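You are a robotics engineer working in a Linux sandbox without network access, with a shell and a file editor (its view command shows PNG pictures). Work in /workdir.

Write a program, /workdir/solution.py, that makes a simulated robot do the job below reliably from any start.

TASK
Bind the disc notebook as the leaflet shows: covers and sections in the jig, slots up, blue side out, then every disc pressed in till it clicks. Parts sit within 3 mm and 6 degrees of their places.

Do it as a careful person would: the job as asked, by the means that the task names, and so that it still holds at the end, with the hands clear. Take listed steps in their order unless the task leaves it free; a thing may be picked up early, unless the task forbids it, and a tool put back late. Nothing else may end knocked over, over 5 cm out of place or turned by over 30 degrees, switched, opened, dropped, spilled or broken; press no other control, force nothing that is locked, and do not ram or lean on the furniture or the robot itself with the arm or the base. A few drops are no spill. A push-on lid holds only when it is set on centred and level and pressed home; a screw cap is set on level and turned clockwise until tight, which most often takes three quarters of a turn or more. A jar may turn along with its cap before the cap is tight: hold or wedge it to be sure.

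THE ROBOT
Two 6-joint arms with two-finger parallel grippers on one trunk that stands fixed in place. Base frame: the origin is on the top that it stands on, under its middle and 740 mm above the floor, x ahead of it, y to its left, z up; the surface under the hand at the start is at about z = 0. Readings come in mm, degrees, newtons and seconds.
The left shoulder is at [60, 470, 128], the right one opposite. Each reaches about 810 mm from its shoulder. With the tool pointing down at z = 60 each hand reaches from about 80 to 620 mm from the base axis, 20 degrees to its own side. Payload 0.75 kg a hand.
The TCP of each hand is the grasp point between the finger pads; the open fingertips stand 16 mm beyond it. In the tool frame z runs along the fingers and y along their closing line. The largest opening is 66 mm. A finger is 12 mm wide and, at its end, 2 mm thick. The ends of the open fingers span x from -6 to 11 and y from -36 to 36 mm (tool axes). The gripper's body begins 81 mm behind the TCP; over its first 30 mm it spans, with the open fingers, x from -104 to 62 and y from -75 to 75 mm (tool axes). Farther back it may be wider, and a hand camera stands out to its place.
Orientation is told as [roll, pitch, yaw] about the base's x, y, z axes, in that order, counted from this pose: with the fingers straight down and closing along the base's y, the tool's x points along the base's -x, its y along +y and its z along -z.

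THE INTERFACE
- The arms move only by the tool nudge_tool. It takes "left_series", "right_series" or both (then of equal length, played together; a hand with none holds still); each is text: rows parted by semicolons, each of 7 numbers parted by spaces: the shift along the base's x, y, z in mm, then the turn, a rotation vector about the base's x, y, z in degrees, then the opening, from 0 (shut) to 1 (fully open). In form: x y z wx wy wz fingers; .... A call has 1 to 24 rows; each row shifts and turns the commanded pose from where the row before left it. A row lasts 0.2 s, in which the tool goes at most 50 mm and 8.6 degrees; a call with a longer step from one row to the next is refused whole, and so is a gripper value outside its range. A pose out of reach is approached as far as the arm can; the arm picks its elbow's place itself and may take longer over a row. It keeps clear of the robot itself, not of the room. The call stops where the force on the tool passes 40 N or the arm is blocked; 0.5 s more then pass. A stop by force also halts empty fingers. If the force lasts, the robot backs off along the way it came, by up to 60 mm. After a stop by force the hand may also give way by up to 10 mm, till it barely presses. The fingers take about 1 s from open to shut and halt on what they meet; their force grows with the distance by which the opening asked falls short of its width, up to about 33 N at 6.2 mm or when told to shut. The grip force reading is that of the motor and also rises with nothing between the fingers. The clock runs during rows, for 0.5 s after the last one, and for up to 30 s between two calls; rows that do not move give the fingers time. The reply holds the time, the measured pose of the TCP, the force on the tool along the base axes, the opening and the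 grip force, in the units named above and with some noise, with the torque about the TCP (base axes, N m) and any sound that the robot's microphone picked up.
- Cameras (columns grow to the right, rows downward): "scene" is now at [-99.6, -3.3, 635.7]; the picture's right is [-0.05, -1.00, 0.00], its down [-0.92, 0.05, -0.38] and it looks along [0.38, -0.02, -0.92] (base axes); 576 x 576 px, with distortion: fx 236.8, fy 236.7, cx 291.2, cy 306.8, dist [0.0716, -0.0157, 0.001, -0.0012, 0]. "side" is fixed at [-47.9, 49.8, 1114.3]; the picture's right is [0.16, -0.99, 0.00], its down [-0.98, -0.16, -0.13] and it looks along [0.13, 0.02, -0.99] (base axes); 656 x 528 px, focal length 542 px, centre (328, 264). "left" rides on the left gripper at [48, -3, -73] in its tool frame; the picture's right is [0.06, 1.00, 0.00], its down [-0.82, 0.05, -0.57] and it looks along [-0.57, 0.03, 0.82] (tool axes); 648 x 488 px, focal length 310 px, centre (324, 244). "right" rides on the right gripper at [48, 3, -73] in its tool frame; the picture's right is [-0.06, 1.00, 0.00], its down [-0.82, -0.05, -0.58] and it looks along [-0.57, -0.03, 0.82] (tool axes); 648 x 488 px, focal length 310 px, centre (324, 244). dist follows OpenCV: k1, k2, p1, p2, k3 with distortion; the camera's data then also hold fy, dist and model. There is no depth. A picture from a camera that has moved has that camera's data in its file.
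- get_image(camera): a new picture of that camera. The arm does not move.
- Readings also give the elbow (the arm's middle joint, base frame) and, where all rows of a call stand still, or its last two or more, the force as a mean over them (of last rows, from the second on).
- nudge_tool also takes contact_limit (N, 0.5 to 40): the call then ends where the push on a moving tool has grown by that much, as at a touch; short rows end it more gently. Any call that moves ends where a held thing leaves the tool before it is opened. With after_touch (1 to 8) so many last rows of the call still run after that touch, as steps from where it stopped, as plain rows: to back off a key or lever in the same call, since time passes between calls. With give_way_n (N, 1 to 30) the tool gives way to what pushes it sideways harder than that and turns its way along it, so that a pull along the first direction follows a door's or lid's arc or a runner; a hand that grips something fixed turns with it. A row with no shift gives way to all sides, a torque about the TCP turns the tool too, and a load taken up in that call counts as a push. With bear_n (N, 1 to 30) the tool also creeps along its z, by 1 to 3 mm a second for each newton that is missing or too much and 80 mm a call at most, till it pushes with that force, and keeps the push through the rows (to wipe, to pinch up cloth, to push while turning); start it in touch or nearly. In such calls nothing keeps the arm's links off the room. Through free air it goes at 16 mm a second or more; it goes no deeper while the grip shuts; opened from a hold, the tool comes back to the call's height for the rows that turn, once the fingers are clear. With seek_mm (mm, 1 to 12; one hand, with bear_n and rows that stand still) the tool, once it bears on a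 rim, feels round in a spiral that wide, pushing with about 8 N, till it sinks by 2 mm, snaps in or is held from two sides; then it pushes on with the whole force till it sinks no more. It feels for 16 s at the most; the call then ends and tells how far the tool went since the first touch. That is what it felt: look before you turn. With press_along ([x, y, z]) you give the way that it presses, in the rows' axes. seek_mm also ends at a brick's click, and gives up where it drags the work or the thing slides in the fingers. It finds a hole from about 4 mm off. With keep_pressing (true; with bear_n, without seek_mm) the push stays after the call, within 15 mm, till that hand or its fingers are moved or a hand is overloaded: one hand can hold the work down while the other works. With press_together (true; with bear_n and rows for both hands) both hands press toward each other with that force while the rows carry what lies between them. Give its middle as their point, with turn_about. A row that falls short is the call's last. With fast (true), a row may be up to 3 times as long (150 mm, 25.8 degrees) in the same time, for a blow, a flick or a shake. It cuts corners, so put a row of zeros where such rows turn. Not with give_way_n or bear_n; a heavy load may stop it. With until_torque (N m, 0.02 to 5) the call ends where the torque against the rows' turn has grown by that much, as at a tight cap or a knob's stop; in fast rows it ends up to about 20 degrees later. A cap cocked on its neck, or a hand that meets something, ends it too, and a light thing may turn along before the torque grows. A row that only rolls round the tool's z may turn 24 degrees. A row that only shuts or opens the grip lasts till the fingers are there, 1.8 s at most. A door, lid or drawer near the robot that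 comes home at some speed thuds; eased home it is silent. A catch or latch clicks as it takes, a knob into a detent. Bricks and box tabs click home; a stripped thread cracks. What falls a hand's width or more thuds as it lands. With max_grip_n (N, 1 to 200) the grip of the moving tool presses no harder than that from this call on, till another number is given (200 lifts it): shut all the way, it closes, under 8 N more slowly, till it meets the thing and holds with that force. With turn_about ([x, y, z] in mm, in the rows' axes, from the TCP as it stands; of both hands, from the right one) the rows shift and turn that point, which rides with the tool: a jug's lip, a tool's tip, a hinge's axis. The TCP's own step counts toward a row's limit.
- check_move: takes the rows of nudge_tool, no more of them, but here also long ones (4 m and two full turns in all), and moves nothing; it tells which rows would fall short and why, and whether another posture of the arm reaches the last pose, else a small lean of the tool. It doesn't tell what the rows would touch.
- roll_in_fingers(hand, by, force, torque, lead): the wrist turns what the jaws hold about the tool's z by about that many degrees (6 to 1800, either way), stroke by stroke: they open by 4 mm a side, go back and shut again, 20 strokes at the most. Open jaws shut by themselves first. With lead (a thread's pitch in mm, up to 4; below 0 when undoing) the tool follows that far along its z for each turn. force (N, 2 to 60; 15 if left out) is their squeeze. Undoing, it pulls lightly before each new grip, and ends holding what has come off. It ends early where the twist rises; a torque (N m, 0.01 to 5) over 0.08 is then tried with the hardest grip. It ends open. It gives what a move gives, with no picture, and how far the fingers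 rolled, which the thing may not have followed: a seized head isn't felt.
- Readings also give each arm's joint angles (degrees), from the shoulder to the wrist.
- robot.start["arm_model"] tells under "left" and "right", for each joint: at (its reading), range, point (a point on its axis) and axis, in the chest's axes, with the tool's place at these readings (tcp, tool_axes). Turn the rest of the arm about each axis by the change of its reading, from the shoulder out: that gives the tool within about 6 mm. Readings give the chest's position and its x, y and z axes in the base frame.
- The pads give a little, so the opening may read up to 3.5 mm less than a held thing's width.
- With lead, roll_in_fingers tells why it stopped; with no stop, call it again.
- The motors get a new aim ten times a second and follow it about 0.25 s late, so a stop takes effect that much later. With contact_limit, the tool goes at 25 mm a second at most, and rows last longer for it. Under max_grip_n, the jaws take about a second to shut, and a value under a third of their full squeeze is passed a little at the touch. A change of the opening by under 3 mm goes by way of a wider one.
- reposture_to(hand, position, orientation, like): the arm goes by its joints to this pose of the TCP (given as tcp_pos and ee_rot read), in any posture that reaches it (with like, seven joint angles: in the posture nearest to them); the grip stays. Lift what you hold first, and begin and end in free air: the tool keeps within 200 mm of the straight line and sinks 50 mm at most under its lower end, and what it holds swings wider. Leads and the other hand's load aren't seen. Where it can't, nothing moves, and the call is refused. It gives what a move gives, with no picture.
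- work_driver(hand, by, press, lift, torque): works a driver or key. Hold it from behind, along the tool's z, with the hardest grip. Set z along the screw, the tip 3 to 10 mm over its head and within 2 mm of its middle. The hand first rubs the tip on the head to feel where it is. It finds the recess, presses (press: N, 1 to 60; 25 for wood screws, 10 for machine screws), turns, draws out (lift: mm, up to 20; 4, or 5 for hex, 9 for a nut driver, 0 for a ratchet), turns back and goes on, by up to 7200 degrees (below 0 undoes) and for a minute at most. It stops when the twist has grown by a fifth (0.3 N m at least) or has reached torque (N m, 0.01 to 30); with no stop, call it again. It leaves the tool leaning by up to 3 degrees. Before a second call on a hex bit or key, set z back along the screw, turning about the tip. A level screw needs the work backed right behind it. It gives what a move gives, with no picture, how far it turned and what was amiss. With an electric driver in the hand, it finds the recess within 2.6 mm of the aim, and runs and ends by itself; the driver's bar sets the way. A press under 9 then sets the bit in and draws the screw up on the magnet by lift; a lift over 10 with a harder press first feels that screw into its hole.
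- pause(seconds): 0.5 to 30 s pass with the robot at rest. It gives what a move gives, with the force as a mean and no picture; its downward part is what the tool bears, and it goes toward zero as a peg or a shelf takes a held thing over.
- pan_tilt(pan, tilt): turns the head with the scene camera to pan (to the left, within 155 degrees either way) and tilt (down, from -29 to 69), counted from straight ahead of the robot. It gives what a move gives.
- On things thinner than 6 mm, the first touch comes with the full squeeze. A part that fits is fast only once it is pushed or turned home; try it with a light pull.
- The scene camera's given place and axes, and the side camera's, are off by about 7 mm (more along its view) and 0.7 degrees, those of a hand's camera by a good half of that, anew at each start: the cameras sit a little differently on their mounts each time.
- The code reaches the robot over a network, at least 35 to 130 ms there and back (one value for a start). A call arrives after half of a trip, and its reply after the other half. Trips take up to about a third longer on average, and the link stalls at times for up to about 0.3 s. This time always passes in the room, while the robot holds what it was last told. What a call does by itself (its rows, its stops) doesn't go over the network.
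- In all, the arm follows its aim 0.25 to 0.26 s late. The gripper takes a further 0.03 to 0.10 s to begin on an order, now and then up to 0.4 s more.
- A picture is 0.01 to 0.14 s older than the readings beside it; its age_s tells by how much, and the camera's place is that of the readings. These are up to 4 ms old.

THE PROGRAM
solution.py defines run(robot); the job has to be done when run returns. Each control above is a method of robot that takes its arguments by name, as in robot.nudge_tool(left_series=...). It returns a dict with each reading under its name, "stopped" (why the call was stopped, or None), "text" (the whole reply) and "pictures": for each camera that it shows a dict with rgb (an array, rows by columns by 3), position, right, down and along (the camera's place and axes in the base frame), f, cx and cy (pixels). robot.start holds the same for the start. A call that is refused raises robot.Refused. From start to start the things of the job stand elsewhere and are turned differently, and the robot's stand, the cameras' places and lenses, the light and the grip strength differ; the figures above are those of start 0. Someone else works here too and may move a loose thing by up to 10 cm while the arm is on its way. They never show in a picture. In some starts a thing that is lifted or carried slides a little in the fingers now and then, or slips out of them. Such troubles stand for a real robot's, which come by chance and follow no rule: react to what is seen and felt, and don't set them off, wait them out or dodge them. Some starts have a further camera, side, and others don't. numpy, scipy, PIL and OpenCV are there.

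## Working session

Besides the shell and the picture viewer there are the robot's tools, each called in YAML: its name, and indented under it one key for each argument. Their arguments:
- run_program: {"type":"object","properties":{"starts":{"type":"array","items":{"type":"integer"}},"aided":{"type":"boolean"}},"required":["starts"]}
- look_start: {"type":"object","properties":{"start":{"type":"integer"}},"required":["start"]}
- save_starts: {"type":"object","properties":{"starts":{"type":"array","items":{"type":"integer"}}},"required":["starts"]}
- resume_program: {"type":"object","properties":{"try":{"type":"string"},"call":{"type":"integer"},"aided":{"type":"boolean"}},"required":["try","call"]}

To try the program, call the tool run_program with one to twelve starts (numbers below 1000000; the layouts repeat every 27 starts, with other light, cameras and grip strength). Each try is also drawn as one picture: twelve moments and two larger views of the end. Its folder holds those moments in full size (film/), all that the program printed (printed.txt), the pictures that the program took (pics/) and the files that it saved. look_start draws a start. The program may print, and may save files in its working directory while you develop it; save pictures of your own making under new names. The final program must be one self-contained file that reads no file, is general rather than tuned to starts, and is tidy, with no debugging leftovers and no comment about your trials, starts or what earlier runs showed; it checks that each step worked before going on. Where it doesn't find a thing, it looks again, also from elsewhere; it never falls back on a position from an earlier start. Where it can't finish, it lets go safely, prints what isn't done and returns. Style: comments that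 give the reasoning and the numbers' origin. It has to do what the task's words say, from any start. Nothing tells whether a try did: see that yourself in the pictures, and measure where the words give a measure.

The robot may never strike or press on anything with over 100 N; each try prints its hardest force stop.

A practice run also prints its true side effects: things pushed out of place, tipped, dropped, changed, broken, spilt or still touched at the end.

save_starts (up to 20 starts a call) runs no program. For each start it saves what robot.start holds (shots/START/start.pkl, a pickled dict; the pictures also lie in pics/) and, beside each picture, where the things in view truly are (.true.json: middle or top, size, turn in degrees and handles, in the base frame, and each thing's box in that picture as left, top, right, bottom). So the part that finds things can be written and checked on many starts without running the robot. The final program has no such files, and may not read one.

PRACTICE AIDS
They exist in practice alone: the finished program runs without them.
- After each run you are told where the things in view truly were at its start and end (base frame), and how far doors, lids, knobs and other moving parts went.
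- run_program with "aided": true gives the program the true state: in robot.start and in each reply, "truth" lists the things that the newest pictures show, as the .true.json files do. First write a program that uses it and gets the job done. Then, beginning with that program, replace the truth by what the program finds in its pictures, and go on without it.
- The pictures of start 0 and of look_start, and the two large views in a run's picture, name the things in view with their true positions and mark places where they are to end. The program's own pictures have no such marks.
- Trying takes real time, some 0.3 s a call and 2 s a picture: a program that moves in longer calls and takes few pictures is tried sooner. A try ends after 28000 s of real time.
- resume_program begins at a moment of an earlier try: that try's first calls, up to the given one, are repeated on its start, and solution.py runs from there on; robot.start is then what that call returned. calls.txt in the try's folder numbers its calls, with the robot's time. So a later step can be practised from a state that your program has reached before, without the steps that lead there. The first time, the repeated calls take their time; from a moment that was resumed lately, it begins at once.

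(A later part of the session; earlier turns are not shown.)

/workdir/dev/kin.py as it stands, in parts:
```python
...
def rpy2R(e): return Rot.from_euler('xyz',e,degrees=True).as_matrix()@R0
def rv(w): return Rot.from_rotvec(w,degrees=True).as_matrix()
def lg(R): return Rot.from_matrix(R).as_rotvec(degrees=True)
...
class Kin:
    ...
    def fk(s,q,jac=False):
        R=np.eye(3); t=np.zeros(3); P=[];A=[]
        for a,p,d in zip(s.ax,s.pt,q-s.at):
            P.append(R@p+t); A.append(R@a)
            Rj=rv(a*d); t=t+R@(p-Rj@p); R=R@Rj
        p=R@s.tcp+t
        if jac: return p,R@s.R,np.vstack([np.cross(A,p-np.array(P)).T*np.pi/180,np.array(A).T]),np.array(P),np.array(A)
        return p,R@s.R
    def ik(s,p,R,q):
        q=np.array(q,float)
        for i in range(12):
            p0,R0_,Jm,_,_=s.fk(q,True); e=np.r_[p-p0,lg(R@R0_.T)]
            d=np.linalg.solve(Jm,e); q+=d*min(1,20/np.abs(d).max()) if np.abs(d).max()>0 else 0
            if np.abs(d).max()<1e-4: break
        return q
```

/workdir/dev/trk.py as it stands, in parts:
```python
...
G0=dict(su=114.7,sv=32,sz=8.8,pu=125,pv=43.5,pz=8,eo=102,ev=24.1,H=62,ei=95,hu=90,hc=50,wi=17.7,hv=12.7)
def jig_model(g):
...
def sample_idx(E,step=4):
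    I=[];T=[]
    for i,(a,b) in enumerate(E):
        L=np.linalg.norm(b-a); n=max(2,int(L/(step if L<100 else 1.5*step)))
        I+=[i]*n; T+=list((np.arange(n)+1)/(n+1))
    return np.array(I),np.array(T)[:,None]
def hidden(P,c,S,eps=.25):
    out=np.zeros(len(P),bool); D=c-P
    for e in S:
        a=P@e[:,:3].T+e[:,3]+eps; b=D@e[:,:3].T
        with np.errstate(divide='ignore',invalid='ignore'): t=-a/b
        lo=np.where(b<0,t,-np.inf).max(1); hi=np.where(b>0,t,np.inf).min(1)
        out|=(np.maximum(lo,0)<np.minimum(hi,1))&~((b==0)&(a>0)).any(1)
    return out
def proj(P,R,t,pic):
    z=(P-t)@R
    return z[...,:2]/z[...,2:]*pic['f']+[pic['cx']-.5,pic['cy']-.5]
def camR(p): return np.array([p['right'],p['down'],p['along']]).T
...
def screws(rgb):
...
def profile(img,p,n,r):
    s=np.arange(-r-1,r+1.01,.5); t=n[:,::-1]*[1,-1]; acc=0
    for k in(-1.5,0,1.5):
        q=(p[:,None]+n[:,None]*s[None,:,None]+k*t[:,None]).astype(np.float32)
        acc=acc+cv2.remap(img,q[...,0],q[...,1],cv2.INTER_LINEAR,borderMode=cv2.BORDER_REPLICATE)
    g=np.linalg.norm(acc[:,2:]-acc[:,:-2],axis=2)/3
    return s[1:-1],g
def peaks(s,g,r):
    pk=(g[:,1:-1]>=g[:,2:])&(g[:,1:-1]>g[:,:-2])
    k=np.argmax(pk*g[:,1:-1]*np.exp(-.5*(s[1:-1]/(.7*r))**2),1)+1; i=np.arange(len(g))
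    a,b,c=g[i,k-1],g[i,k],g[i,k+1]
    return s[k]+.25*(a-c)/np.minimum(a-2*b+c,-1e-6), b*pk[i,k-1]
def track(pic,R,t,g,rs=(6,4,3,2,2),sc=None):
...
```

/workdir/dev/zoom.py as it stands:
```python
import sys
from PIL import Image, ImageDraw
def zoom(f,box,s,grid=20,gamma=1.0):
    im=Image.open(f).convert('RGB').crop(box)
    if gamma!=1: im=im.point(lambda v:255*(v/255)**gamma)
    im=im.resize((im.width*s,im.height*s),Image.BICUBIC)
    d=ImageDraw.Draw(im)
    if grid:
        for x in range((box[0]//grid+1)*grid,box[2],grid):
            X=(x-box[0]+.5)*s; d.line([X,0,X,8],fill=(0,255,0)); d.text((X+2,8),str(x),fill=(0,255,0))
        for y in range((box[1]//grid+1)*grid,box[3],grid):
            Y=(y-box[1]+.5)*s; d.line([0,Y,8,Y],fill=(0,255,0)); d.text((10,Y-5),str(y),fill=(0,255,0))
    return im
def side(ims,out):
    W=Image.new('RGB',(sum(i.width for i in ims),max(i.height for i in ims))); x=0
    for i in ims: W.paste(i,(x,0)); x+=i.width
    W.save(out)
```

View /workdir/pics/z.png

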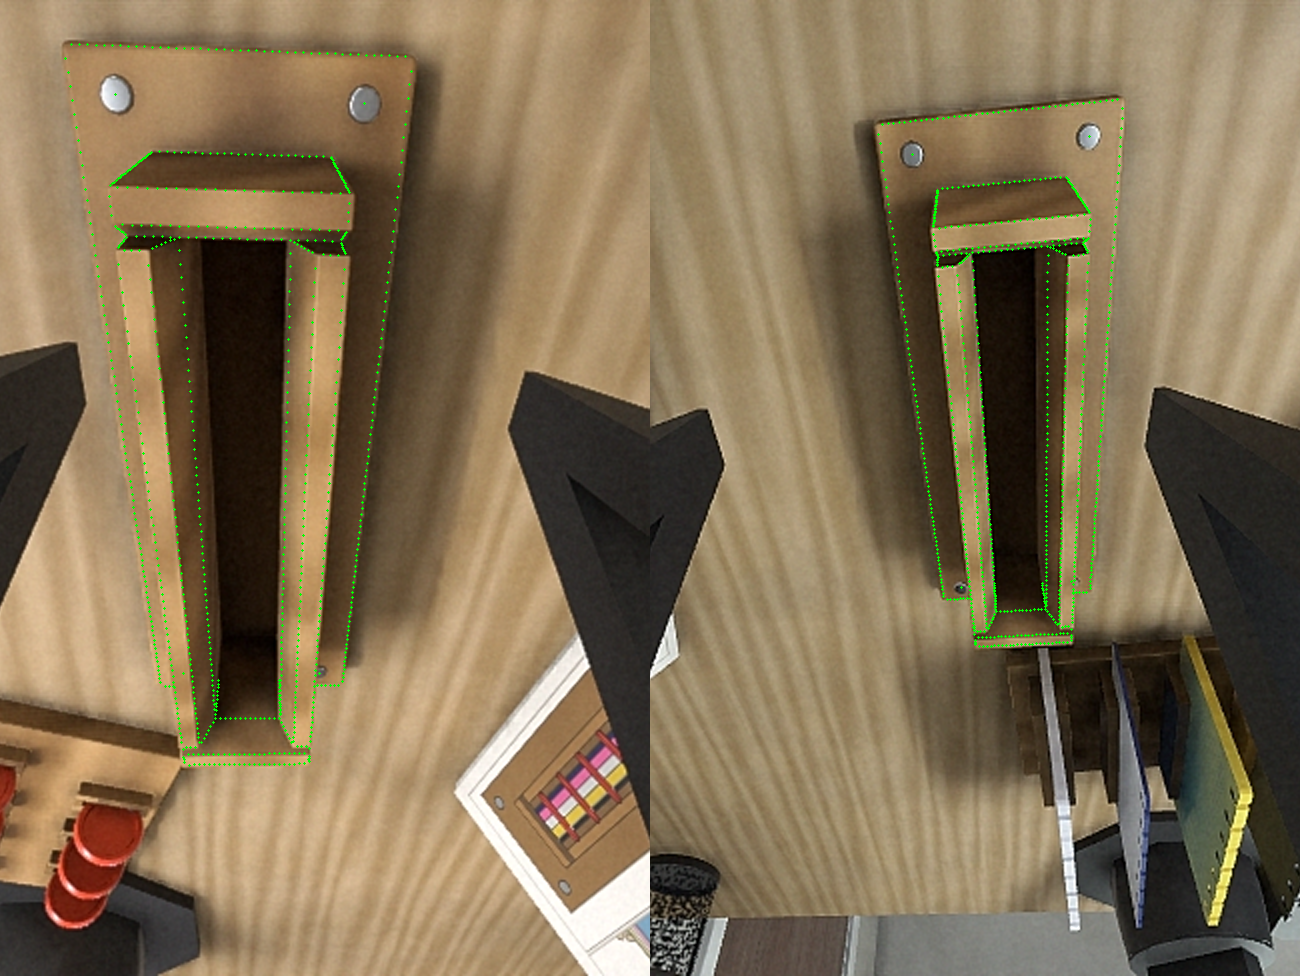

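```bash
cd /workdir; cat > dev/cal2.py <<'E'
import sys,pickle,itertools; sys.path.insert(0,'/workdir/dev')
from trk import *
from scipy.optimize import least_squares
np.set_printoptions(precision=2,suppress=True,linewidth=190,floatmode='fixed')
out=[list(o) for o in pickle.load(open('/workdir/dev/cal1.pkl','rb'))]
g=dict(G0); keys=[k for k in g if k not in('hu','pz')]
for rnd in range(5):
    E0,_,_=jig_model(g); I,T=sample_idx(E0)
    def pts(g):
        E,_,SC=jig_model(g); return E[I,0]*(1-T)+E[I,1]*T,SC
    P0,S0=pts(g); dP=[pts({**g,k:g[k]+.01}) for k in keys]
    A=np.zeros((len(keys),)*2); b=np.zeros(len(keys))
    for o in out:
        pic=o[3]; o[4],o[5],o[6]=track(pic,o[4],o[5],g,rs=(3,2),sc=screws(pic['rgb'])); R,t,m=o[4:]
        def f(P,SC,x):
            R2=rv(x[3:])@R; t2=rv(x[3:])@t+x[:3]
            return np.r_[((proj(P[m['idx']],R2,t2,pic)-m['q'])*m['n']).sum(1),3*(proj(SC[m['si']],R2,t2,pic)-m['sq']).ravel()]
        z=np.zeros(6); e=f(P0,S0,z); W=np.sqrt(np.r_[m['W'],np.ones(2*len(m['si']))])
        Jc=np.array([(f(P0,S0,x*1e-3)-e)/1e-3 for x in np.eye(6)]).T*W[:,None]; Jg=np.array([(f(*d,z)-e)/.01 for d in dP]).T*W[:,None]
        Jg-=Jc@np.linalg.lstsq(Jc,Jg,rcond=None)[0]; A+=Jg.T@Jg; b+=Jg.T@(W*e)
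    x=-np.linalg.solve(A+np.eye(len(A)),b)*1.5
    for k,v in zip(keys,x): g[k]+=v
    print({k:round(float(v),2) for k,v in g.items()},np.mean([np.mean(abs(o[6]['e'])<.5) for o in out]).round(3))
for o in out: o[4],o[5],o[6]=track(o[3],o[4],o[5],g,rs=(3,2),sc=screws(o[3]['rgb']))
pickle.dump(out,open('/workdir/dev/cal2.pkl','wb'))
E
python3 dev/cal2.py
cat > dev/cal3.py <<'E'
import sys,pickle,itertools; sys.path.insert(0,'/workdir/dev')
from trk import *
from scipy.optimize import least_squares
np.set_printoptions(precision=2,suppress=True,linewidth=190,floatmode='fixed')
out=pickle.load(open('/workdir/dev/cal2.pkl','rb'))
st,log=pickle.load(open('/workdir/runs/005_start0/log.pkl','rb'))
K={h:Kin(st,h) for h in('left','right')}
D=[]
for i,h,last,pic,R,t,m in out:
    pm,Rm=np.array(last[h+'_tcp_pos']),rpy2R(last[h+'_ee_rot']); q=K[h].ik(pm,Rm,np.array(last[h+'_joint angles'])[J])
    prev=[r for n,k,r in log[:i-1] if h+'_series' in k]; dq=q-np.array(prev[-1][h+'_joint angles'])[J]
    D.append((h,q,Rm.T@camR(pic),Rm.T@(pic['position']-pm),R,t,dq))
def res(x,show=False):
    RJ=rv([0,0,90+x[2]]); tJ=np.r_[x[:2],0]; o=[]
    for h,q,Rc,tc,R,t,dq in D:
        y=x[4:16] if h=='left' else x[16:28]
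        p,Rt=K[h].fk(q+y[:6]); Rp=Rt@rv(y[9:])@Rc; tp=p+Rt@(tc+y[6:9])
        w=lg(RJ@R@Rp.T); d=RJ@t*(1+x[3]/100)+tJ-tp
        dj=d+np.cross(np.radians(w),[0,0,-180])
        o+=[*dj/.5,*w/.15]
        if show: print(h[0],dj,w,np.sign(dq).astype(int))
    for y in(x[4:16],x[16:28]): o+=[*y[:6]/2,*y[6:9]/3,*y[9:]/.4]
    return np.array(o)
s=least_squares(res,np.r_[211,-47,2,np.zeros(25)]); res(s.x,1); print(s.x[:4],s.x[4:16],s.x[16:],sep='\n')
E
python3 dev/cal3.py
```

```text
{'su': 114.74, 'sv': 32.44, 'sz': 8.27, 'pu': 125.43, 'pv': 43.75, 'pz': 8.0, 'eo': 102.14, 'ev': 24.39, 'H': 63.19, 'ei': 95.13, 'hu': 90.0, 'hc': 51.0, 'wi': 17.69, 'hv': 12.56} 0.51
{'su': 114.89, 'sv': 32.43, 'sz': 8.52, 'pu': 125.62, 'pv': 43.83, 'pz': 8.0, 'eo': 102.13, 'ev': 24.57, 'H': 63.57, 'ei': 95.13, 'hu': 90.0, 'hc': 51.46, 'wi': 17.68, 'hv': 12.48} 0.639
{'su': 114.92, 'sv': 32.5, 'sz': 8.65, 'pu': 125.72, 'pv': 43.82, 'pz': 8.0, 'eo': 102.14, 'ev': 24.67, 'H': 63.79, 'ei': 95.14, 'hu': 90.0, 'hc': 51.69, 'wi': 17.68, 'hv': 12.44} 0.689
{'su': 114.96, 'sv': 32.51, 'sz': 8.76, 'pu': 125.77, 'pv': 43.78, 'pz': 8.0, 'eo': 102.14, 'ev': 24.72, 'H': 63.94, 'ei': 95.13, 'hu': 90.0, 'hc': 51.81, 'wi': 17.69, 'hv': 12.42} 0.708
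{'su': 114.98, 'sv': 32.53, 'sz': 8.84, 'pu': 125.79, 'pv': 43.75, 'pz': 8.0, 'eo': 102.15, 'ev': 24.74, 'H': 64.05, 'ei': 95.14, 'hu': 90.0, 'hc': 51.88, 'wi': 17.69, 'hv': 12.41} 0.717
l [ 0.18 -0.07  0.11] [-0.04  0.23 -0.14] [ 1  1 -1 -1  1  1]
l [ 0.41 -0.06 -0.29] [-0.03  0.22 -0.09] [-1  1  1 -1 -1  1]
l [ 0.17 -0.06  0.05] [-0.01  0.01 -0.05] [-1 -1  1 -1  1 -1]
l [-0.26  0.12  0.14] [ 0.02 -0.22 -0.03] [-1  1 -1  1  1 -1]
l [ 0.25 -0.21 -0.14] [-0.01  0.07  0.06] [ 1 -1  1 -1 -1  1]
l [-0.60  0.11 -0.07] [ 0.03 -0.22  0.03] [-1 -1 -1 -1  1 -1]
l [ 0.17 -0.10  0.01] [ 0.01  0.06 -0.01] [-1  1  1  1 -1 -1]
l [-0.61 -0.13  0.11] [ 0.03 -0.19  0.04] [-1 -1 -1 -1  1 -1]
l [0.14 0.02 0.20] [ 0.04  0.05 -0.04] [ 1  1 -1  1 -1  1]
l [-0.24  0.02  0.19] [ 0.08 -0.02  0.01] [ 1 -1  1  1  1  1]
l [-0.21 -0.10 -0.14] [ 0.02 -0.02  0.04] [ 1  1 -1 -1 -1  1]
l [ 0.33 -0.12  0.05] [-0.06 -0.06  0.18] [-1 -1  1 -1 -1  1]
l [ 0.16 -0.06 -0.20] [-0.11 -0.07  0.05] [-1 -1  1  1  1  1]
l [-0.21  0.06 -0.10] [-0.03  0.00  0.05] [ 1 -1 -1 -1  1  1]
l [-0.55  0.19  0.32] [ 0.04 -0.17 -0.02] [-1  1 -1 -1  1 -1]
l [-0.14  0.36 -0.06] [0.01 0.08 0.02] [ 1 -1  1 -1 -1  1]
l [ 0.50 -0.06 -0.56] [-0.14  0.12  0.10] [-1  1 -1 -1  1  1]
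l [-0.32  0.38  0.21] [ 0.11  0.03 -0.01] [ 1 -1  1  1 -1 -1]
l [ 0.13  0.16 -0.55] [-0.20 -0.04  0.05] [-1  1  1  1 -1  1]
l [ 0.37 -0.28  0.05] [ 0.08  0.24 -0.17] [ 1  1 -1  1  1 -1]
l [-0.09 -0.11  0.26] [ 0.06 -0.08 -0.09] [-1  1 -1 -1  1 -1]
l [-0.12 -0.04 -0.07] [ 0.05  0.24 -0.14] [ 1 -1  1 -1 -1  1]
l [ 0.43 -0.01  0.15] [-0.01 -0.25  0.03] [-1  1 -1  1  1  1]
l [0.15 0.10 0.35] [ 0.08 -0.15  0.04] [ 1  1 -1 -1  1  1]
l [-0.03 -0.05 -0.37] [-0.01  0.01  0.04] [ 1  1 -1 -1  1 -1]
r [ 0.32 -0.11 -0.25] [ 0.00  0.31 -0.04] [ 1 -1  1 -1 -1  1]
r [ 0.01  0.09 -0.24] [0.09 0.02 0.07] [-1 -1 -1  1  1 -1]
r [-0.05  0.12  0.03] [0.08 0.20 0.01] [-1  1  1  1 -1  1]
r [-0.20  0.03 -0.06] [ 0.00 -0.67 -0.33] [ 1  1 -1 -1  1  1]
r [0.01 0.02 0.75] [-0.04  0.15  0.08] [-1  1 -1 -1  1  1]
r [-0.04  0.14  0.33] [-0.00  0.26  0.07] [ 1 -1  1 -1 -1  1]
r [-0.29 -0.19 -0.11] [ 0.00 -0.32 -0.13] [-1  1 -1 -1 -1 -1]
r [ 0.16  0.01 -0.24] [-0.00 -0.16 -0.14] [ 1  1  1  1 -1 -1]
r [ 0.22  0.18 -0.20] [-0.19 -0.08 -0.13] [ 1  1 -1 -1  1  1]
r [-0.26  0.06 -1.09] [ 0.18 -0.81  0.17] [-1  1  1  1 -1 -1]
r [-0.01 -0.14  0.70] [0.04 0.26 0.10] [-1 -1 -1  1  1 -1]
r [ 0.27 -0.24  0.48] [-0.02  0.34  0.10] [ 1 -1 -1 -1  1  1]
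r [0.02 0.07 0.26] [0.16 0.07 0.12] [-1  1  1  1 -1 -1]
r [-0.08  0.04 -0.00] [-0.07  0.22  0.03] [-1 -1  1 -1  1  1]
r [-0.08 -0.10 -0.60] [-0.01  0.07  0.06] [ 1  1 -1 -1  1  1]
[211.46 -46.02   0.61  -0.97]
[ 0.01  0.51  0.39 -2.11 -0.49 -0.51 -2.21 -1.05  4.06 -0.12 -0.11  0.04]
[ 0.47  0.18  0.34  0.13 -3.31  1.92  0.60  3.58  7.25  0.56  0.29  0.02]
```

```bash
cd /workdir; ls runs/005_start0/pics/*left.png | tail -8 | tr '\n' ' '; python3 -c "
import sys,glob; sys.path.insert(0,'dev')
from zoom import *
f=sorted(glob.glob('runs/005_start0/pics/*left.png'))[-8:]
side([zoom(f[k],(190,0,460,440),2,gamma=.8) for k in (1,3,4)],'pics/z.png')
side([zoom(f[k],(190,0,460,440),2,gamma=.8) for k in (2,5,6)],'pics/z2.png')
"
```

```text
runs/005_start0/pics/204_left.png runs/005_start0/pics/206_left.png runs/005_start0/pics/208_left.png runs/005_start0/pics/210_left.png runs/005_start0/pics/212_left.png runs/005_start0/pics/214_left.png runs/005_start0/pics/217_left.png runs/005_start0/pics/219_left.png 
```

View /workdir/pics/z.png

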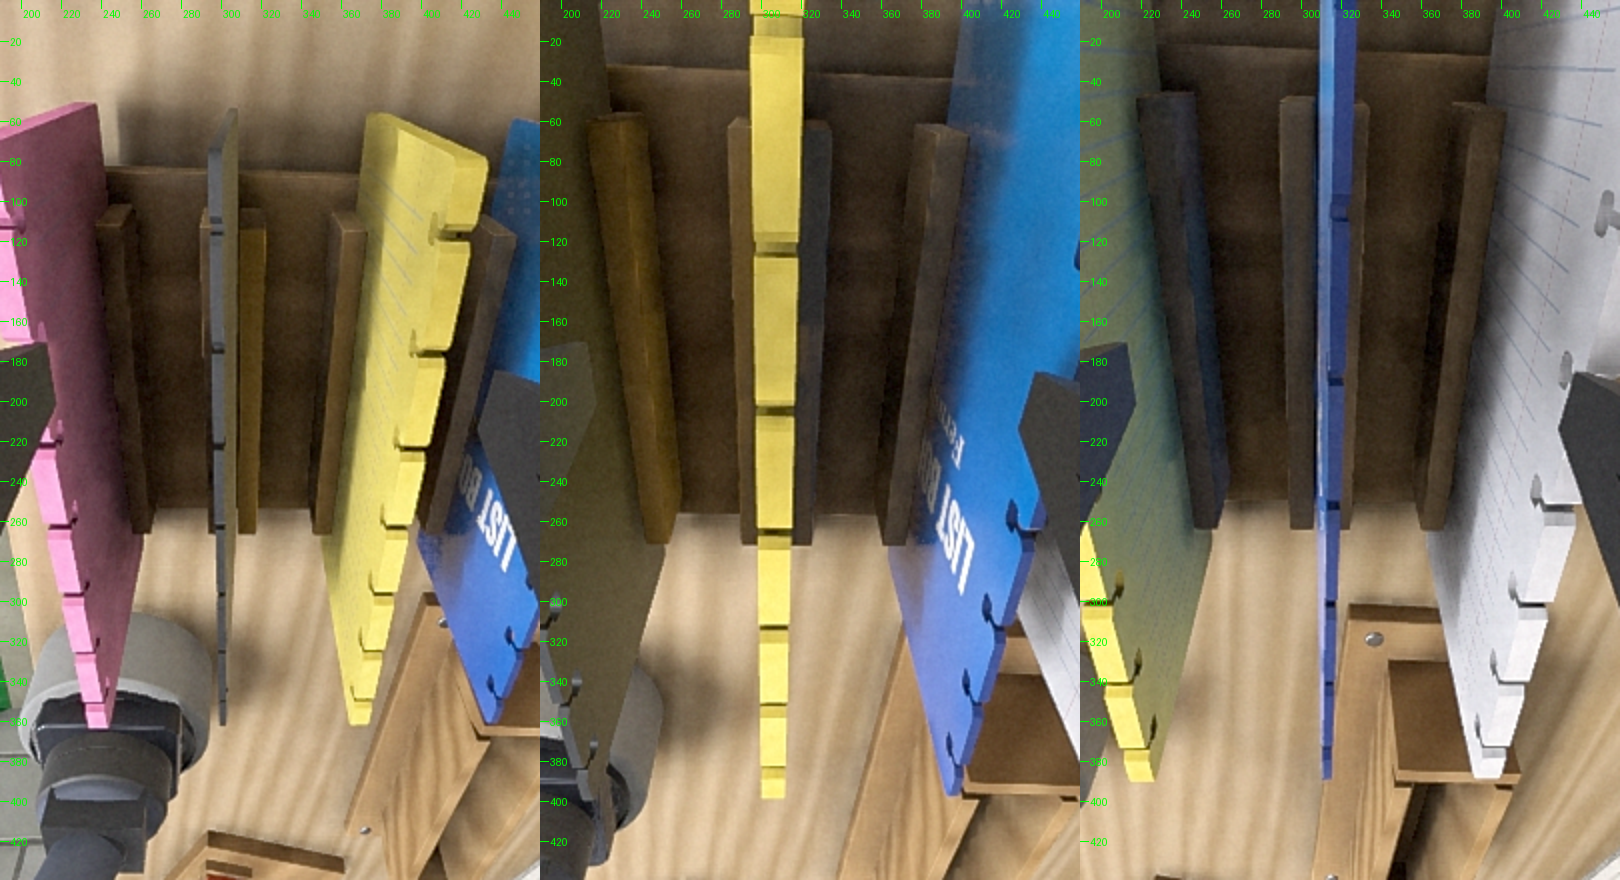

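View /workdir/pics/z2.png

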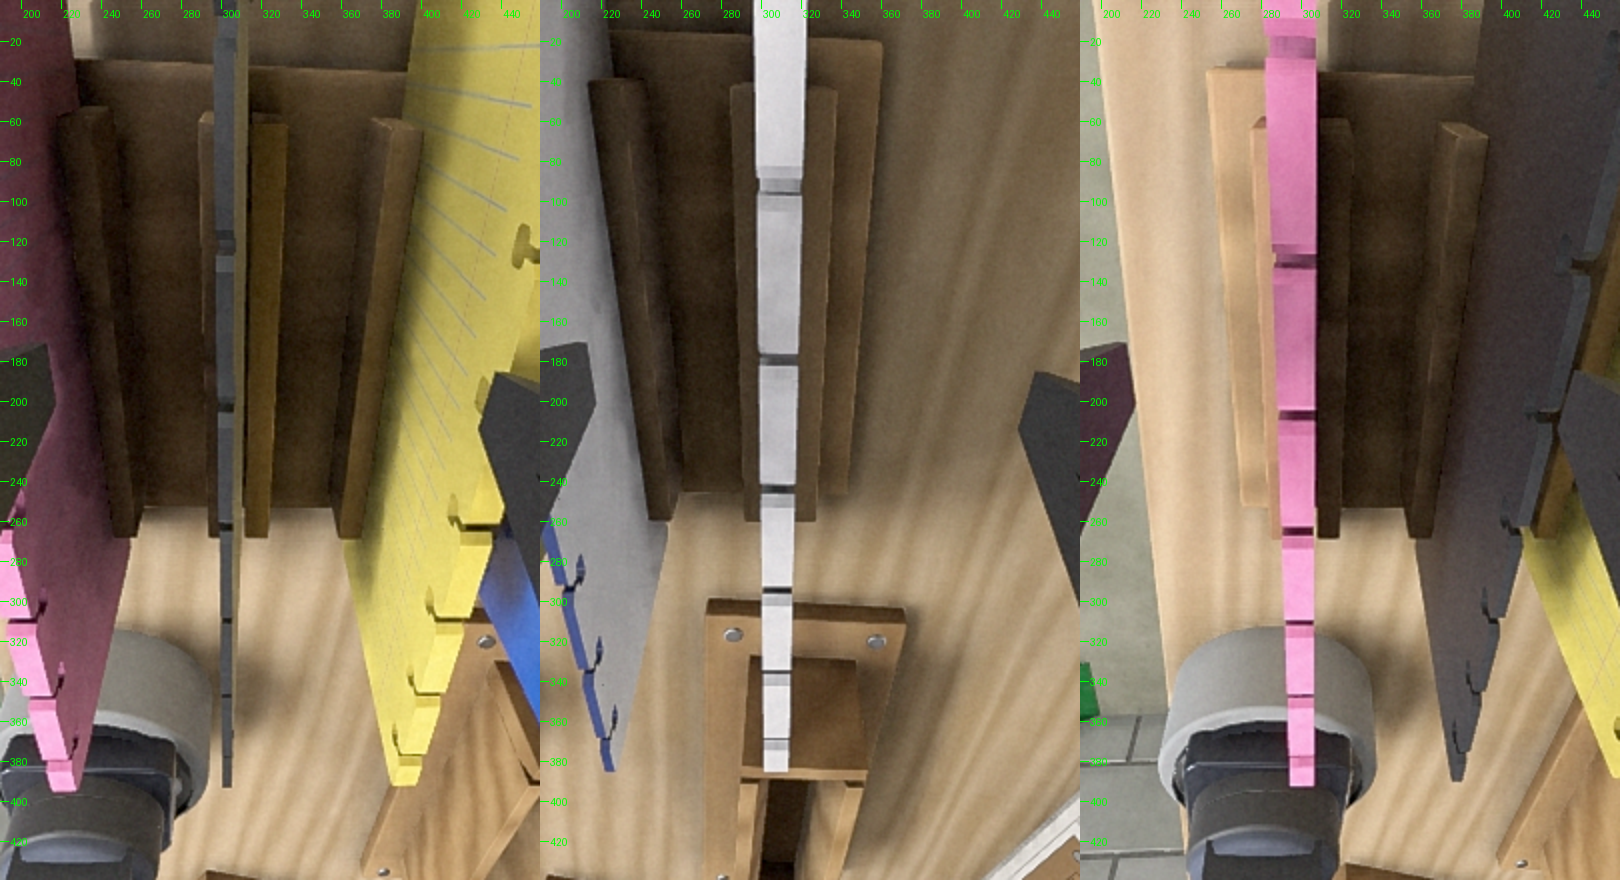

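```bash
cd /workdir; cat > dev/fing.py <<'E'
import sys,pickle; sys.path.insert(0,'/workdir/dev')
from trk import *
from scipy.optimize import least_squares
np.set_printoptions(precision=2,suppress=True,linewidth=190,floatmode='fixed')
def tips(gray):
    g=cv2.GaussianBlur(gray,(0,0),.7)
    out=[]
    for sg,seed in((-1,(150,300)),(1,(500,300))):
        dark=np.median(g[230:330,:40]) if sg<0 else np.median(g[230:330,-40:])
        m=cv2.morphologyEx(np.uint8(g<.5*(dark+np.median(g[60:140]))),cv2.MORPH_OPEN,np.ones((3,3),np.uint8))
        m[:130]=0; m[300:]=0
        if sg<0: m[:,290:]=0
        else: m[:,:360]=0
        n,l,s,_=cv2.connectedComponentsWithStats(m); k=1+np.argmax(s[1:,4]); P=np.argwhere(l==k)[:,::-1].astype(float)
        A=P[np.argmax(P@[-sg*.7,-.7])]; B=P[np.argmax(P@[-sg*1,.1])]
        ends=[(A,A+[sg*60,21]),(A,B),(B,B+[sg*22,60])]; L=[]
        for a,b in ends:
            for r in (5,2):
                p=a+(b-a)*np.linspace(.15,.85,15)[:,None]; d=(b-a)/np.linalg.norm(b-a); n=np.tile([d[1],-d[0]],(15,1))
                off,_=peaks(*profile(np.dstack([g]*3),p,n,r),r); q=p+n*off[:,None]
                vx,vy,x0,y0=cv2.fitLine(q.astype(np.float32),cv2.DIST_HUBER,0,.01,.01).ravel(); v=np.array([vx,vy]); c=np.array([x0,y0])
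                a,b=c+v*((a-c)@v),c+v*((b-c)@v)
            L.append(np.cross(np.r_[a,1],np.r_[b,1]))
        for i in(0,1):
            x=np.cross(L[i],L[i+1]); out.append(x[:2]/x[2])
    return np.array(out)
if __name__=='__main__':
  out=pickle.load(open('/workdir/dev/cal2.pkl','rb'))
  for h in('left','right'):
    o=[x for x in out if x[1]==h]; gray=np.max([x[3]['rgb'].astype(np.float32).mean(2) for x in o[:6]],0); T=tips(gray); print(T.ravel())
    last,pic=o[0][2:4]; pm,Rm=np.array(last[h+'_tcp_pos']),rpy2R(last[h+'_ee_rot']); Rc,tc=Rm.T@camR(pic),Rm.T@(pic['position']-pm)
    P=np.array([(6,-33,16),(-6,-33,16),(6,33,16),(-6,33,16.)])
    s=least_squares(lambda x:np.r_[(proj(P,rv(x[3:])@Rc,tc+x[:3],pic)-T).ravel(),x[3:]/.4],np.zeros(6)); print(tc,s.x,s.fun)
  for i in range(27):
    st=pickle.load(open(f'/workdir/shots/{i}/start.pkl','rb'))
    for h in('left','right'):
      try:
        pic=st['pictures'][h]; T=tips(pic['rgb'].astype(np.float32).mean(2)); pm,Rm=np.array(st[h+'_tcp_pos']),rpy2R(st[h+'_ee_rot']); Rc,tc=Rm.T@camR(pic),Rm.T@(pic['position']-pm)
        s=least_squares(lambda x:np.r_[(proj(P,rv(x[3:])@Rc,tc+x[:3],pic)-T).ravel(),x[3:]/.4],np.zeros(6))
        if s.cost<20: print(i,h[0],s.x,s.fun[:8])
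      except Exception as e: pass
E
python3 dev/fing.py | head -40
```

```text
[225.25 250.06 217.68 201.70 437.48 183.92 428.42 214.42]
[ 48.08  -1.47 -73.24] [ 4.71 -1.23  4.72 -2.95 -2.22  6.52] [ -5.30 -45.20  11.52  34.59  -4.35   5.91  -1.16   7.77  -7.38  -5.55  16.30]
[202.90 202.42 212.09 232.06 426.86 191.38 421.84 222.89]
[ 47.77   2.43 -72.98] [-0.99  2.77  6.59  0.10 -0.18 -0.24] [-0.32 -1.73  1.03  2.22 -0.20 -1.90 -0.46  1.70  0.25 -0.45 -0.60]
2 l [ 1.49 -2.34  1.27  0.08 -0.11 -0.16] [ 0.33 -0.23  0.06  0.70  0.50 -2.23 -0.96  1.93]
3 l [-6.57  4.85  4.15  0.01 -0.24  0.04] [ 0.10 -3.20  0.91  3.45  0.15 -2.25 -1.20  2.43]
4 l [-3.46  3.86  1.40  0.23 -0.03 -0.53] [ 0.65  1.76 -0.63 -0.63  1.23 -2.50 -1.39  1.39]
5 r [-8.14 -0.57  1.30 -0.19 -0.23  0.33] [-0.35 -2.99  1.32  2.40 -0.61 -2.23 -0.26  3.19]
9 r [-0.85  0.25 -7.94 -0.23 -0.14  0.44] [-0.42 -2.65  0.98  1.71 -0.55 -0.68  0.06  1.81]
10 l [-5.00 -0.57 -0.45  0.13 -0.10 -0.33] [ 0.34 -0.01  0.05  0.76  0.57 -2.49 -1.04  1.91]
10 r [-3.48 -0.52 -0.58 -0.07 -0.15  0.13] [-0.31 -2.31  0.97  2.11 -0.31 -1.20 -0.28  1.65]
14 l [-5.83  1.32 -2.52  0.17 -0.20 -0.32] [-0.01 -2.49  0.89  3.33  0.17 -2.42 -1.08  1.92]
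14 r [ 0.42 -0.75 -3.79  0.07 -0.16 -0.18] [-0.19 -1.66  0.87  2.05 -0.30 -1.92 -0.34  1.79]
16 l [-4.76 -0.11  2.49  0.21 -0.18 -0.33] [ 0.57 -1.41  0.03  2.33  0.43 -2.41 -1.12  1.75]
18 l [ 1.66 -5.64 -6.01 -0.03 -0.15  0.14] [ 0.35 -1.71  0.25  1.70  0.34 -1.71 -1.00  1.96]
19 l [-4.39  2.80  2.85  0.13 -0.13 -0.35] [ 0.21 -0.26  0.27  1.02  0.57 -2.70 -1.13  2.15]
19 r [-1.84  4.46 -9.07 -0.12 -0.12  0.23] [-0.53 -2.47  1.12  1.97 -0.50 -0.67 -0.01  1.36]
21 l [-4.90  2.69  4.17  0.24 -0.08 -0.61] [ 0.70  1.58 -0.60 -0.40  0.77 -2.98 -0.98  1.87]
23 l [ 1.28  0.10 -1.72  0.04 -0.17 -0.02] [ 0.16 -1.86  0.50  2.12  0.24 -1.96 -0.94  1.96]
23 r [-0.74  0.67 -1.45 -0.13 -0.12  0.24] [-0.52 -2.23  1.01  1.74 -0.39 -0.44 -0.03  1.10]
24 l [-0.45  0.77 -5.80  0.12 -0.15 -0.22] [ 0.55 -0.94 -0.04  1.63  0.37 -2.35 -0.95  1.88]
26 l [-12.26  -0.44   5.34   0.10  -0.18  -0.04] [-0.16 -3.10  0.97  3.45 -0.18 -1.11 -0.62  1.10]
26 r [-0.55  1.92  0.10 -0.06 -0.17  0.03] [-0.31 -1.83  1.01  1.77 -0.18 -1.91 -0.47  2.23]
```

```bash
mkdir -p /workdir/src; cd /workdir; cat > src/a_core.py <<'E'
import itertools

import cv2
import numpy as np
from scipy.optimize import least_squares
from scipy.spatial import ConvexHull


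class Unfinished(Exception):
    """A step could not be done; the message says which."""


# ------------------------------------------------------------------ geometry
# Millimetres and degrees throughout. A pose is a 4 x 4 matrix.

def turn(vector):
    return cv2.Rodrigues(np.radians(np.asarray(vector, float)))[0]


def turn_of(R):
    """Rotation vector of R (not meant for half turns)."""
    axis = np.array([R[2, 1] - R[1, 2], R[0, 2] - R[2, 0], R[1, 0] - R[0, 1]]) / 2
    sine = np.linalg.norm(axis)
    return axis * (np.degrees(np.arctan2(sine, (np.trace(R) - 1) / 2)) / max(sine, 1e-12))


def pose(position=(0, 0, 0), R=None):
    T = np.eye(4)
    T[:3, 3] = position
    if R is not None:
        T[:3, :3] = R
    return T


def upright(x, y, z, yaw):
    return pose((x, y, z), turn((0, 0, yaw)))


def twist(x):
    return pose(x[:3], turn(x[3:]))


def inverse(T):
    return pose(-T[:3, :3].T @ T[:3, 3], T[:3, :3].T)


def carry(T, points):
    return np.asarray(points, float) @ T[:3, :3].T + T[:3, 3]


def gap(A, B):
    """Shift and turn, in the outer frame, that take pose A to pose B."""
    return np.r_[B[:3, 3] - A[:3, 3], turn_of(B[:3, :3] @ A[:3, :3].T)]


def shifted(T, x):
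    """Pose T shifted, and turned about its own origin, in the outer frame."""
    return pose(T[:3, 3] + x[:3], turn(x[3:]) @ T[:3, :3] if len(x) > 3 else T[:3, :3])


def yaw_of(T):
    return np.degrees(np.arctan2(T[1, 0], T[0, 0]))


def unit(v):
    v = np.asarray(v, float)
    return v / np.maximum(np.linalg.norm(v, axis=-1, keepdims=True), 1e-12)


def tool_pose(position, ahead, lean=0.0):
    """Fingers down with the camera looking toward `ahead`; `lean` swings the fingers that way too."""
    x = -unit([ahead[0], ahead[1], 0])
    z = np.array([0, 0, -1.0])
    y = np.cross(z, x)
    return pose(position, turn(-lean * y) @ np.column_stack([x, y, z]))


# ---------------------------------------------------------------------- arms

JOINTS = [0, 1, 3, 4, 5, 6]         # the third of the seven listed joints is a dummy
FULL_OPENING = 66.0
TIP = 16.0                          # the fingertips stand this far beyond the TCP


class Link:
    """The robot's interface, with the newest readings."""

    def __init__(self, robot):
        self.robot = robot
        self.now = robot.start

    def call(self, name, **arguments):
        reply = getattr(self.robot, name)(**arguments)
        if 'left_tcp_pos' in reply:
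            self.now = reply
        return reply

    def picture(self, camera):
        return self.call('get_image', camera=camera)['pictures'][camera]


class Arm:
    """One arm, commanded in true poses.

    Two errors lie between a command and the fingers. Friction leaves each joint short of its
    aim by a dead band, which the readings show and `move` adds in advance. The joints' zeros are
    off, which only pictures show; `calibrate` fills in `zeros` and `mount`.
    """

    def __init__(self, link, side):
        self.link, self.side = link, side
        start = link.now
        model = start['arm_model'][side]
        chest = pose(start['chest position'], np.array(start['chest axes']).T)
        self.at = np.array(model['at'])[JOINTS]
        self.limits = np.array(model['range'])[JOINTS]
        self.points = carry(chest, np.array(model['point'])[JOINTS])
        self.axes = unit(np.array(model['axis'])[JOINTS] @ chest[:3, :3].T)
        left, _, right = np.linalg.svd(np.array(model['tool_axes']).T)
        self.tool_at = chest @ pose(model['tcp'], left @ right)
        self.zeros = np.zeros(6)
        self.mount = inverse(self.read_pose()) @ camera_pose(start['pictures'][side])
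        self.opening = FULL_OPENING
        self.aim = self.joints()
        # At rest, aim - reading = bias +/- band, by the joint's last direction. The band starts
        # from the lag measured on slow moves there and back; both are learnt on the way.
        self.bias = np.zeros(6)
        self.band = np.array([0.25, 0.6, 0.42, 0.17, 0.1, 0.28])
        self.aim_known = False

    def reading(self, name):
        return self.link.now[f'{self.side}_{name}']

    def read_pose(self):
        roll, pitch, yaw = self.reading('ee_rot')
        R = turn((0, 0, yaw)) @ turn((0, pitch, 0)) @ turn((roll, 0, 0)) @ np.diag([-1.0, 1, -1])
        return pose(self.reading('tcp_pos'), R)

    def chain(self, q):
        """Tool pose and Jacobian (per degree) at joint angles q."""
        T, points, axes = np.eye(4), [], []
        for axis, point, angle in zip(self.axes, self.points, q - self.at):
            points.append(carry(T, point))
            axes.append(T[:3, :3] @ axis)
            R = turn(axis * angle)
            T = T @ pose(point - R @ point, R)
        T = T @ self.tool_at
        return T, np.vstack([np.radians(np.cross(axes, T[:3, 3] - np.array(points))).T, np.array(axes).T])

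    def solve(self, T, q):
        """Joint angles for tool pose T, on the same branch as q."""
        q = np.array(q, float)
        for _ in range(40):
            now, jacobian = self.chain(q)
            step = np.linalg.solve(jacobian.T @ jacobian + 1e-4 * np.eye(6), jacobian.T @ gap(now, T))
            largest = np.abs(step).max()
            q += step * min(1.0, 15 / max(largest, 1e-9))
            if largest < 1e-3:
                break
        return q

    def joints(self):
        # The pose is read more finely than the joint angles, so these are worked out from it.
        return self.solve(self.read_pose(), np.array(self.reading('joint angles'))[JOINTS])

    def pose(self):
        return self.chain(self.joints() + self.zeros)[0]

    def reaches(self, T):
        q = self.solve(T, self.joints() + self.zeros)
        inside = (q - self.zeros > self.limits[:, 0] + 3) & (q - self.zeros < self.limits[:, 1] - 3)
        return inside.all() and np.abs(gap(self.chain(q)[0], T)).max() < 0.5

    def send(self, aims, **options):
        """Play a list of joint aims as rows. Returns False if the call was stopped."""
        rows, last = [], self.chain(self.aim)[0]
        for aim in aims:
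            T = self.chain(aim)[0]
            step = gap(last, T)
            parts = int(max(np.linalg.norm(step[:3]) / 49, np.linalg.norm(step[3:]) / 8.4)) + 1
            rows += [' '.join(f'{v:.3f}' for v in (*step / parts, self.opening / FULL_OPENING))] * parts
            last = T
        self.aim = aims[-1]
        for first in range(0, len(rows), 24):
            reply = self.link.call('nudge_tool', **{f'{self.side}_series': '; '.join(rows[first:first + 24])},
                                   **options)
            if reply['stopped']:
                # A stop leaves the aim somewhere near the reading.
                self.aim, self.aim_known = self.joints() + self.bias, False
                return False
        return True

    def move(self, *goals, step=30.0, free=True, **options):
        """Go through true tool poses in straight lines, `step` mm a row at most.

        `free` says that nothing is touched at the end, so that the lag there is friction alone.
        Returns False if the call was stopped.
        """
        start = q = self.joints()
        slack = np.clip(self.aim - q - self.bias, -self.band, self.band)
        here, aims, way = self.chain(q + self.zeros)[0], [], np.zeros(6)
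        turned_at = q
        for goal in goals:
            whole = gap(here, goal)
            count = int(1.3 * max(np.linalg.norm(whole[:3]) / step, np.linalg.norm(whole[3:]) / 7)) + 1
            for part in np.arange(1, count + 1) / count:
                eased = 0.4 * part + 0.6 * (1 - np.cos(np.pi * part)) / 2
                q = self.solve(shifted(here, whole * eased), q + self.zeros) - self.zeros
                # A joint changes sides of its dead band only once it has some way to go.
                going = np.abs(q - turned_at) > 0.06
                way = np.where(going, np.sign(q - turned_at), way)
                turned_at = np.where(going, q, turned_at)
                aims.append(q + self.bias + np.where(way == 0, slack, way * self.band))
            here = goal
        done = self.send(aims + [aims[-1]], **options)
        if done and free:
            self.learn(start, way)
        return done

    def learn(self, start, way):
        q = self.joints()
        lag = self.aim - q - self.bias
        surprise = lag - way * self.band
        slid = (way != 0) & (np.abs(q - start) > 0.15)
        # A joint that stuck only tells that its lag lies within the band.
        excess = lag - np.clip(lag, -self.band, self.band)
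        self.bias += np.where(slid, surprise * (0.6 if self.aim_known else 1.0), excess)
        if self.aim_known:
            self.band = np.clip(self.band + 0.12 * slid * way * np.clip(surprise, -0.4, 0.4), 0.03, 1.5)
        self.aim_known = True

    def settle(self, goal, within=0.8, tries=5, point=(0, 0, 0), **options):
        """Go to a pose and correct until `point` (tool frame) is within so many mm of its place."""
        for _ in range(tries):
            if not self.move(goal, **options):
                return False
            now = self.pose()
            if (np.linalg.norm(carry(now, point) - carry(goal, point)) < within
                    and np.linalg.norm(gap(now, goal)[3:]) < 0.3 + 0.3 * within):
                break
        return True

    def grip(self, opening, **options):
        self.opening = opening
        self.send([self.aim] * 3, **options)
        return self.reading('opening')

    def look(self):
        """A picture from the hand's camera, placed by the calibrated arm."""
        return View(self.link.picture(self.side), self.pose() @ self.mount)


# ------------------------------------------------------------------ pictures

def camera_pose(picture):
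    left, _, right = np.linalg.svd(np.column_stack([picture[k] for k in ('right', 'down', 'along')]))
    return pose(picture['position'], left @ right)


class View:
    """A picture with its camera. `hidden` marks pixels that must not be used."""

    def __init__(self, picture, T=None):
        self.T = camera_pose(picture) if T is None else T
        self.focal = np.array([picture['f'], picture.get('fy', picture['f'])])
        self.centre = np.array([picture['cx'], picture['cy']]) - 0.5
        self.rgb = np.asarray(picture['rgb'])
        if picture.get('dist') is not None and np.any(picture['dist']):
            K = np.array([[self.focal[0], 0, self.centre[0]], [0, self.focal[1], self.centre[1]], [0, 0, 1]])
            self.rgb = cv2.undistort(self.rgb, K, np.array(picture['dist'], float))
        # The root evens out contrast between lit and shaded parts.
        self.soft = cv2.GaussianBlur(np.sqrt(self.rgb.astype(np.float32)), (0, 0), 0.6)
        self.hidden = np.zeros(self.rgb.shape[:2], bool)

    def project(self, points):
        local = (points - self.T[:3, 3]) @ self.T[:3, :3]
        return local[..., :2] / np.maximum(local[..., 2:], 1.0) * self.focal + self.centre

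    def on_level(self, pixels, z):
        """Where the rays through these pixels meet the level z."""
        pixels = np.asarray(pixels, float)
        rays = np.concatenate([(pixels - self.centre) / self.focal, np.ones_like(pixels[..., :1])], -1)
        rays = rays @ self.T[:3, :3].T
        return self.T[:3, 3] + rays * ((z - self.T[2, 3]) / np.minimum(rays[..., 2:], -1e-3))

    def shows(self, pixels, margin=3):
        height, width = self.hidden.shape
        inside = (pixels > margin).all(-1) & (pixels < [width - 1 - margin, height - 1 - margin]).all(-1)
        return inside & ~at_pixels(self.hidden, pixels)


def at_pixels(image, pixels):
    columns = np.clip(pixels[..., 0] + 0.5, 0, image.shape[1] - 1).astype(np.intp)
    rows = np.clip(pixels[..., 1] + 0.5, 0, image.shape[0] - 1).astype(np.intp)
    return image[rows, columns]


def between_pixels(image, pixels):
    pixels = pixels.astype(np.float32)
    return cv2.remap(image, pixels[..., 0], pixels[..., 1], cv2.INTER_LINEAR, borderMode=cv2.BORDER_REPLICATE)


def solid(corners):
    """A convex body as the planes that bound it."""
    return np.unique(np.round(ConvexHull(np.array(corners, float)).equations, 5), axis=0)


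def box(xs, ys, zs):
    return solid(list(itertools.product(xs, ys, zs)))


def placed(T, solids):
    return [planes @ inverse(T) for planes in solids]


def blocked(points, eye, solids):
    """Which points are hidden from the eye. The solids shrink a little so as not to hide their own edges."""
    result = np.zeros(len(points), bool)
    for planes in solids:
        height = points @ planes[:, :3].T + planes[:, 3] + 0.2
        slope = (eye - points) @ planes[:, :3].T
        crossing = -height / np.where(np.abs(slope) < 1e-9, 1e-9, slope)
        enters = np.where(slope <= -1e-9, crossing, 0).max(1)
        leaves = np.where(slope > -1e-9, crossing, 1).min(1)
        result |= np.maximum(enters, 0) < np.minimum(leaves, 1)
    return result


class Shape:
    """A thing's edges, as points with directions, and the solids that make it up."""

    def __init__(self, edges, solids=(), spacing=4.0):
        points, directions, labels = [], [], []
        for label, (a, b) in enumerate(np.array(edges, float)):
            count = max(2, min(int(np.linalg.norm(b - a) / spacing), 32))
            points += [a + (b - a) * (k + 1) / (count + 1) for k in range(count)]
            directions += [unit(b - a)] * count
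            labels += [label] * count
        self.points, self.directions, self.labels = np.array(points), np.array(directions), np.array(labels)
        self.solids = list(solids)

    def outline(self, view, T, others=()):
        """The edge points that this view shows: their numbers, pixels and normals in the picture."""
        points = carry(T, self.points)
        pixels = view.project(points)
        seen = np.flatnonzero(view.shows(pixels))
        seen = seen[~blocked(points[seen], view.T[:3, 3], placed(T, self.solids) + list(others))]
        along = view.project(points[seen] + self.directions[seen] @ T[:3, :3].T) - pixels[seen]
        return seen, pixels[seen], unit(along[:, ::-1] * [1, -1])


def find_edges(view, pixels, normals, reach):
    """Offset along each normal to the strongest edge nearby, and that edge's contrast."""
    offsets = np.arange(-reach - 1, reach + 1.01, 0.5)
    line = pixels[:, None] + normals[:, None] * offsets[:, None]
    sideways = (normals[:, ::-1] * [1, -1])[:, None]
    profile = sum(between_pixels(view.soft, line + k * sideways) for k in (-1.5, 0, 1.5)) / 3
    slope, offsets = np.linalg.norm(profile[:, 2:] - profile[:, :-2], axis=2), offsets[1:-1]
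    peak = (slope[:, 1:-1] >= slope[:, 2:]) & (slope[:, 1:-1] > slope[:, :-2])
    best = np.argmax(peak * slope[:, 1:-1] * np.exp(-(offsets[1:-1] / reach) ** 2), 1)
    each = np.arange(len(pixels))
    before, top, after = (slope[each, best + k] for k in range(3))
    vertex = 0.25 * (before - after) / np.minimum(before - 2 * top + after, -1e-6)
    return offsets[best + 1] + np.clip(vertex, -0.5, 0.5), top * peak[each, best]


def track(views, shape, T, spread, reaches=(6, 4, 3, 2, 2), others=(), prior=None):
    """Fit a shape's pose to the edges in the views.

    `spread` is how far the pose may lie from `prior` (by default the first guess T), along and
    about the shape's own axes. Returns the pose and the share of edge points that met an edge.
    """
    prior = T if prior is None else prior
    stiffness = 1 / np.asarray(spread, float) ** 2
    share = 0.0
    for reach in reaches:
        matches = []
        for view in views:
            seen, pixels, normals = shape.outline(view, T, others)
            if len(seen):
                offsets, contrast = find_edges(view, pixels, normals, reach)
                matches.append((view, shape.points[seen], pixels + normals * offsets[:, None], normals, contrast))
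        if not matches:
            return T, 0.0
        contrast = np.concatenate([m[4] for m in matches])

        def misses(at):
            return np.concatenate([((v.project(carry(at, p)) - q) * n).sum(1) for v, p, q, n, _ in matches])

        for _ in range(4):
            miss = misses(T)
            jacobian = np.array([misses(T @ twist(1e-3 * e)) - miss for e in np.eye(6)]).T / 1e-3
            # Faint edges (wood grain) count little, and far ones hardly at all.
            weight = np.clip(contrast / 0.6, 0, 1) ** 2 / (1 + (3 * miss / reach) ** 2) ** 2
            drift = gap(np.eye(4), inverse(prior) @ T)
            T = T @ twist(-np.linalg.solve(jacobian.T @ (jacobian * weight[:, None]) + np.diag(stiffness),
                                           jacobian.T @ (weight * miss) + stiffness * drift))
        share = float(np.mean((np.abs(misses(T)) < 0.8) & (contrast > 0.25)))
    return T, share

E
cat > dev/fing2.py <<'E'
import sys,pickle; sys.path.insert(0,'/workdir/dev'); sys.path.insert(0,'/workdir/src')
from fing import *
import a_core as C
# fit the 3-D lines of the finger outline over many starts (mount errors average to zero)
data=[]
for i in range(27):
    st=pickle.load(open(f'/workdir/shots/{i}/start.pkl','rb'))
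    for h in('left','right'):
        pic=st['pictures'][h]; a=C.Arm(C.Link(type('R',(),{'start':st})),h)
        try: T=tips(pic['rgb'].astype(np.float32).mean(2))
        except: continue
        P=np.array([(9.5,-33,16),(-4.3,-33,16),(9.5,33,16),(-4.3,33,16.)])
        s=least_squares(lambda x:(proj(P,a.mount[:3,:3],a.mount[:3,3]+x,pic)-T).ravel(),np.zeros(3))
        if s.cost<8: data.append((C.View(pic,C.shifted(a.mount,s.x)),a.mount))
print(len(data))
def shape(g):
    xa,xb,k1,k3,t=g; E=[]
    for s in(-1,1): E+=[[(xa,s*33,16),(xb,s*33,16)],[(xb,s*33,16),(xb-k1*45,s*33,16-45)],[(xa,s*(33+t),16),(xa+.12*22,s*(33+t+k3*22),16-22)]]
    S=C.Shape(E,spacing=100); 
    E=np.array(E,float); T=np.linspace(.1,.9,14)[:,None]
    S.points=np.concatenate([a+(b-a)*T for a,b in E]); S.directions=np.repeat(C.unit(E[:,1]-E[:,0]),14,0); S.labels=np.repeat(np.arange(6),14)
    return S
g=np.array([9.5,-4.3,.12,.4,1.])
for r in (10,8,6,4,3,2):
    S=shape(g); M=[]
    for v,m in data:
        seen,px,n=S.outline(v,np.eye(4)); off,c=C.find_edges(v,px,n,r); M.append((seen,px+n*off[:,None],n,c))
    def f(x):
        S=shape(x[:5]); o=[]
        for k,((v,m),(seen,q,n,c)) in enumerate(zip(data,M)):
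            y=x[5+6*k:11+6*k]; v.T=C.shifted(m,y); o+=[((v.project(S.points[seen])-q)*n).sum(1)*np.clip(c,0,1)*2,y[:3]/4,y[3:]/.4]
        return np.concatenate(o)
    x0=np.r_[g,np.concatenate([C.gap(m,v.T) for v,m in data])]
    s=least_squares(f,x0,loss='soft_l1',max_nfev=8); f(s.x); g=s.x[:5]; Y=s.x[5:].reshape(-1,6); print(g,Y.mean(0),Y.std(0),np.median(abs(s.fun)))
v=data[1][0]; im=cv2.resize(v.rgb,None,fx=2,fy=2)
for p in v.project(shape(g).points): cv2.circle(im,tuple((p*2+1).astype(int)),1,(0,255,0),-1)
cv2.imwrite('/workdir/pics/z.png',im[250:800,150:1150,::-1])
E
python3 dev/fing2.py
```

```text
0Traceback (most recent call last):
  File "/workdir/dev/fing2.py", line 33, in <module>
    x0=np.r_[g,np.concatenate([C.gap(m,v.T) for v,m in data])]
               ~~~~~~~~~~~~~~^^^^^^^^^^^^^^^^^^^^^^^^^^^^^^^^
ValueError: need at least one array to concatenate
```

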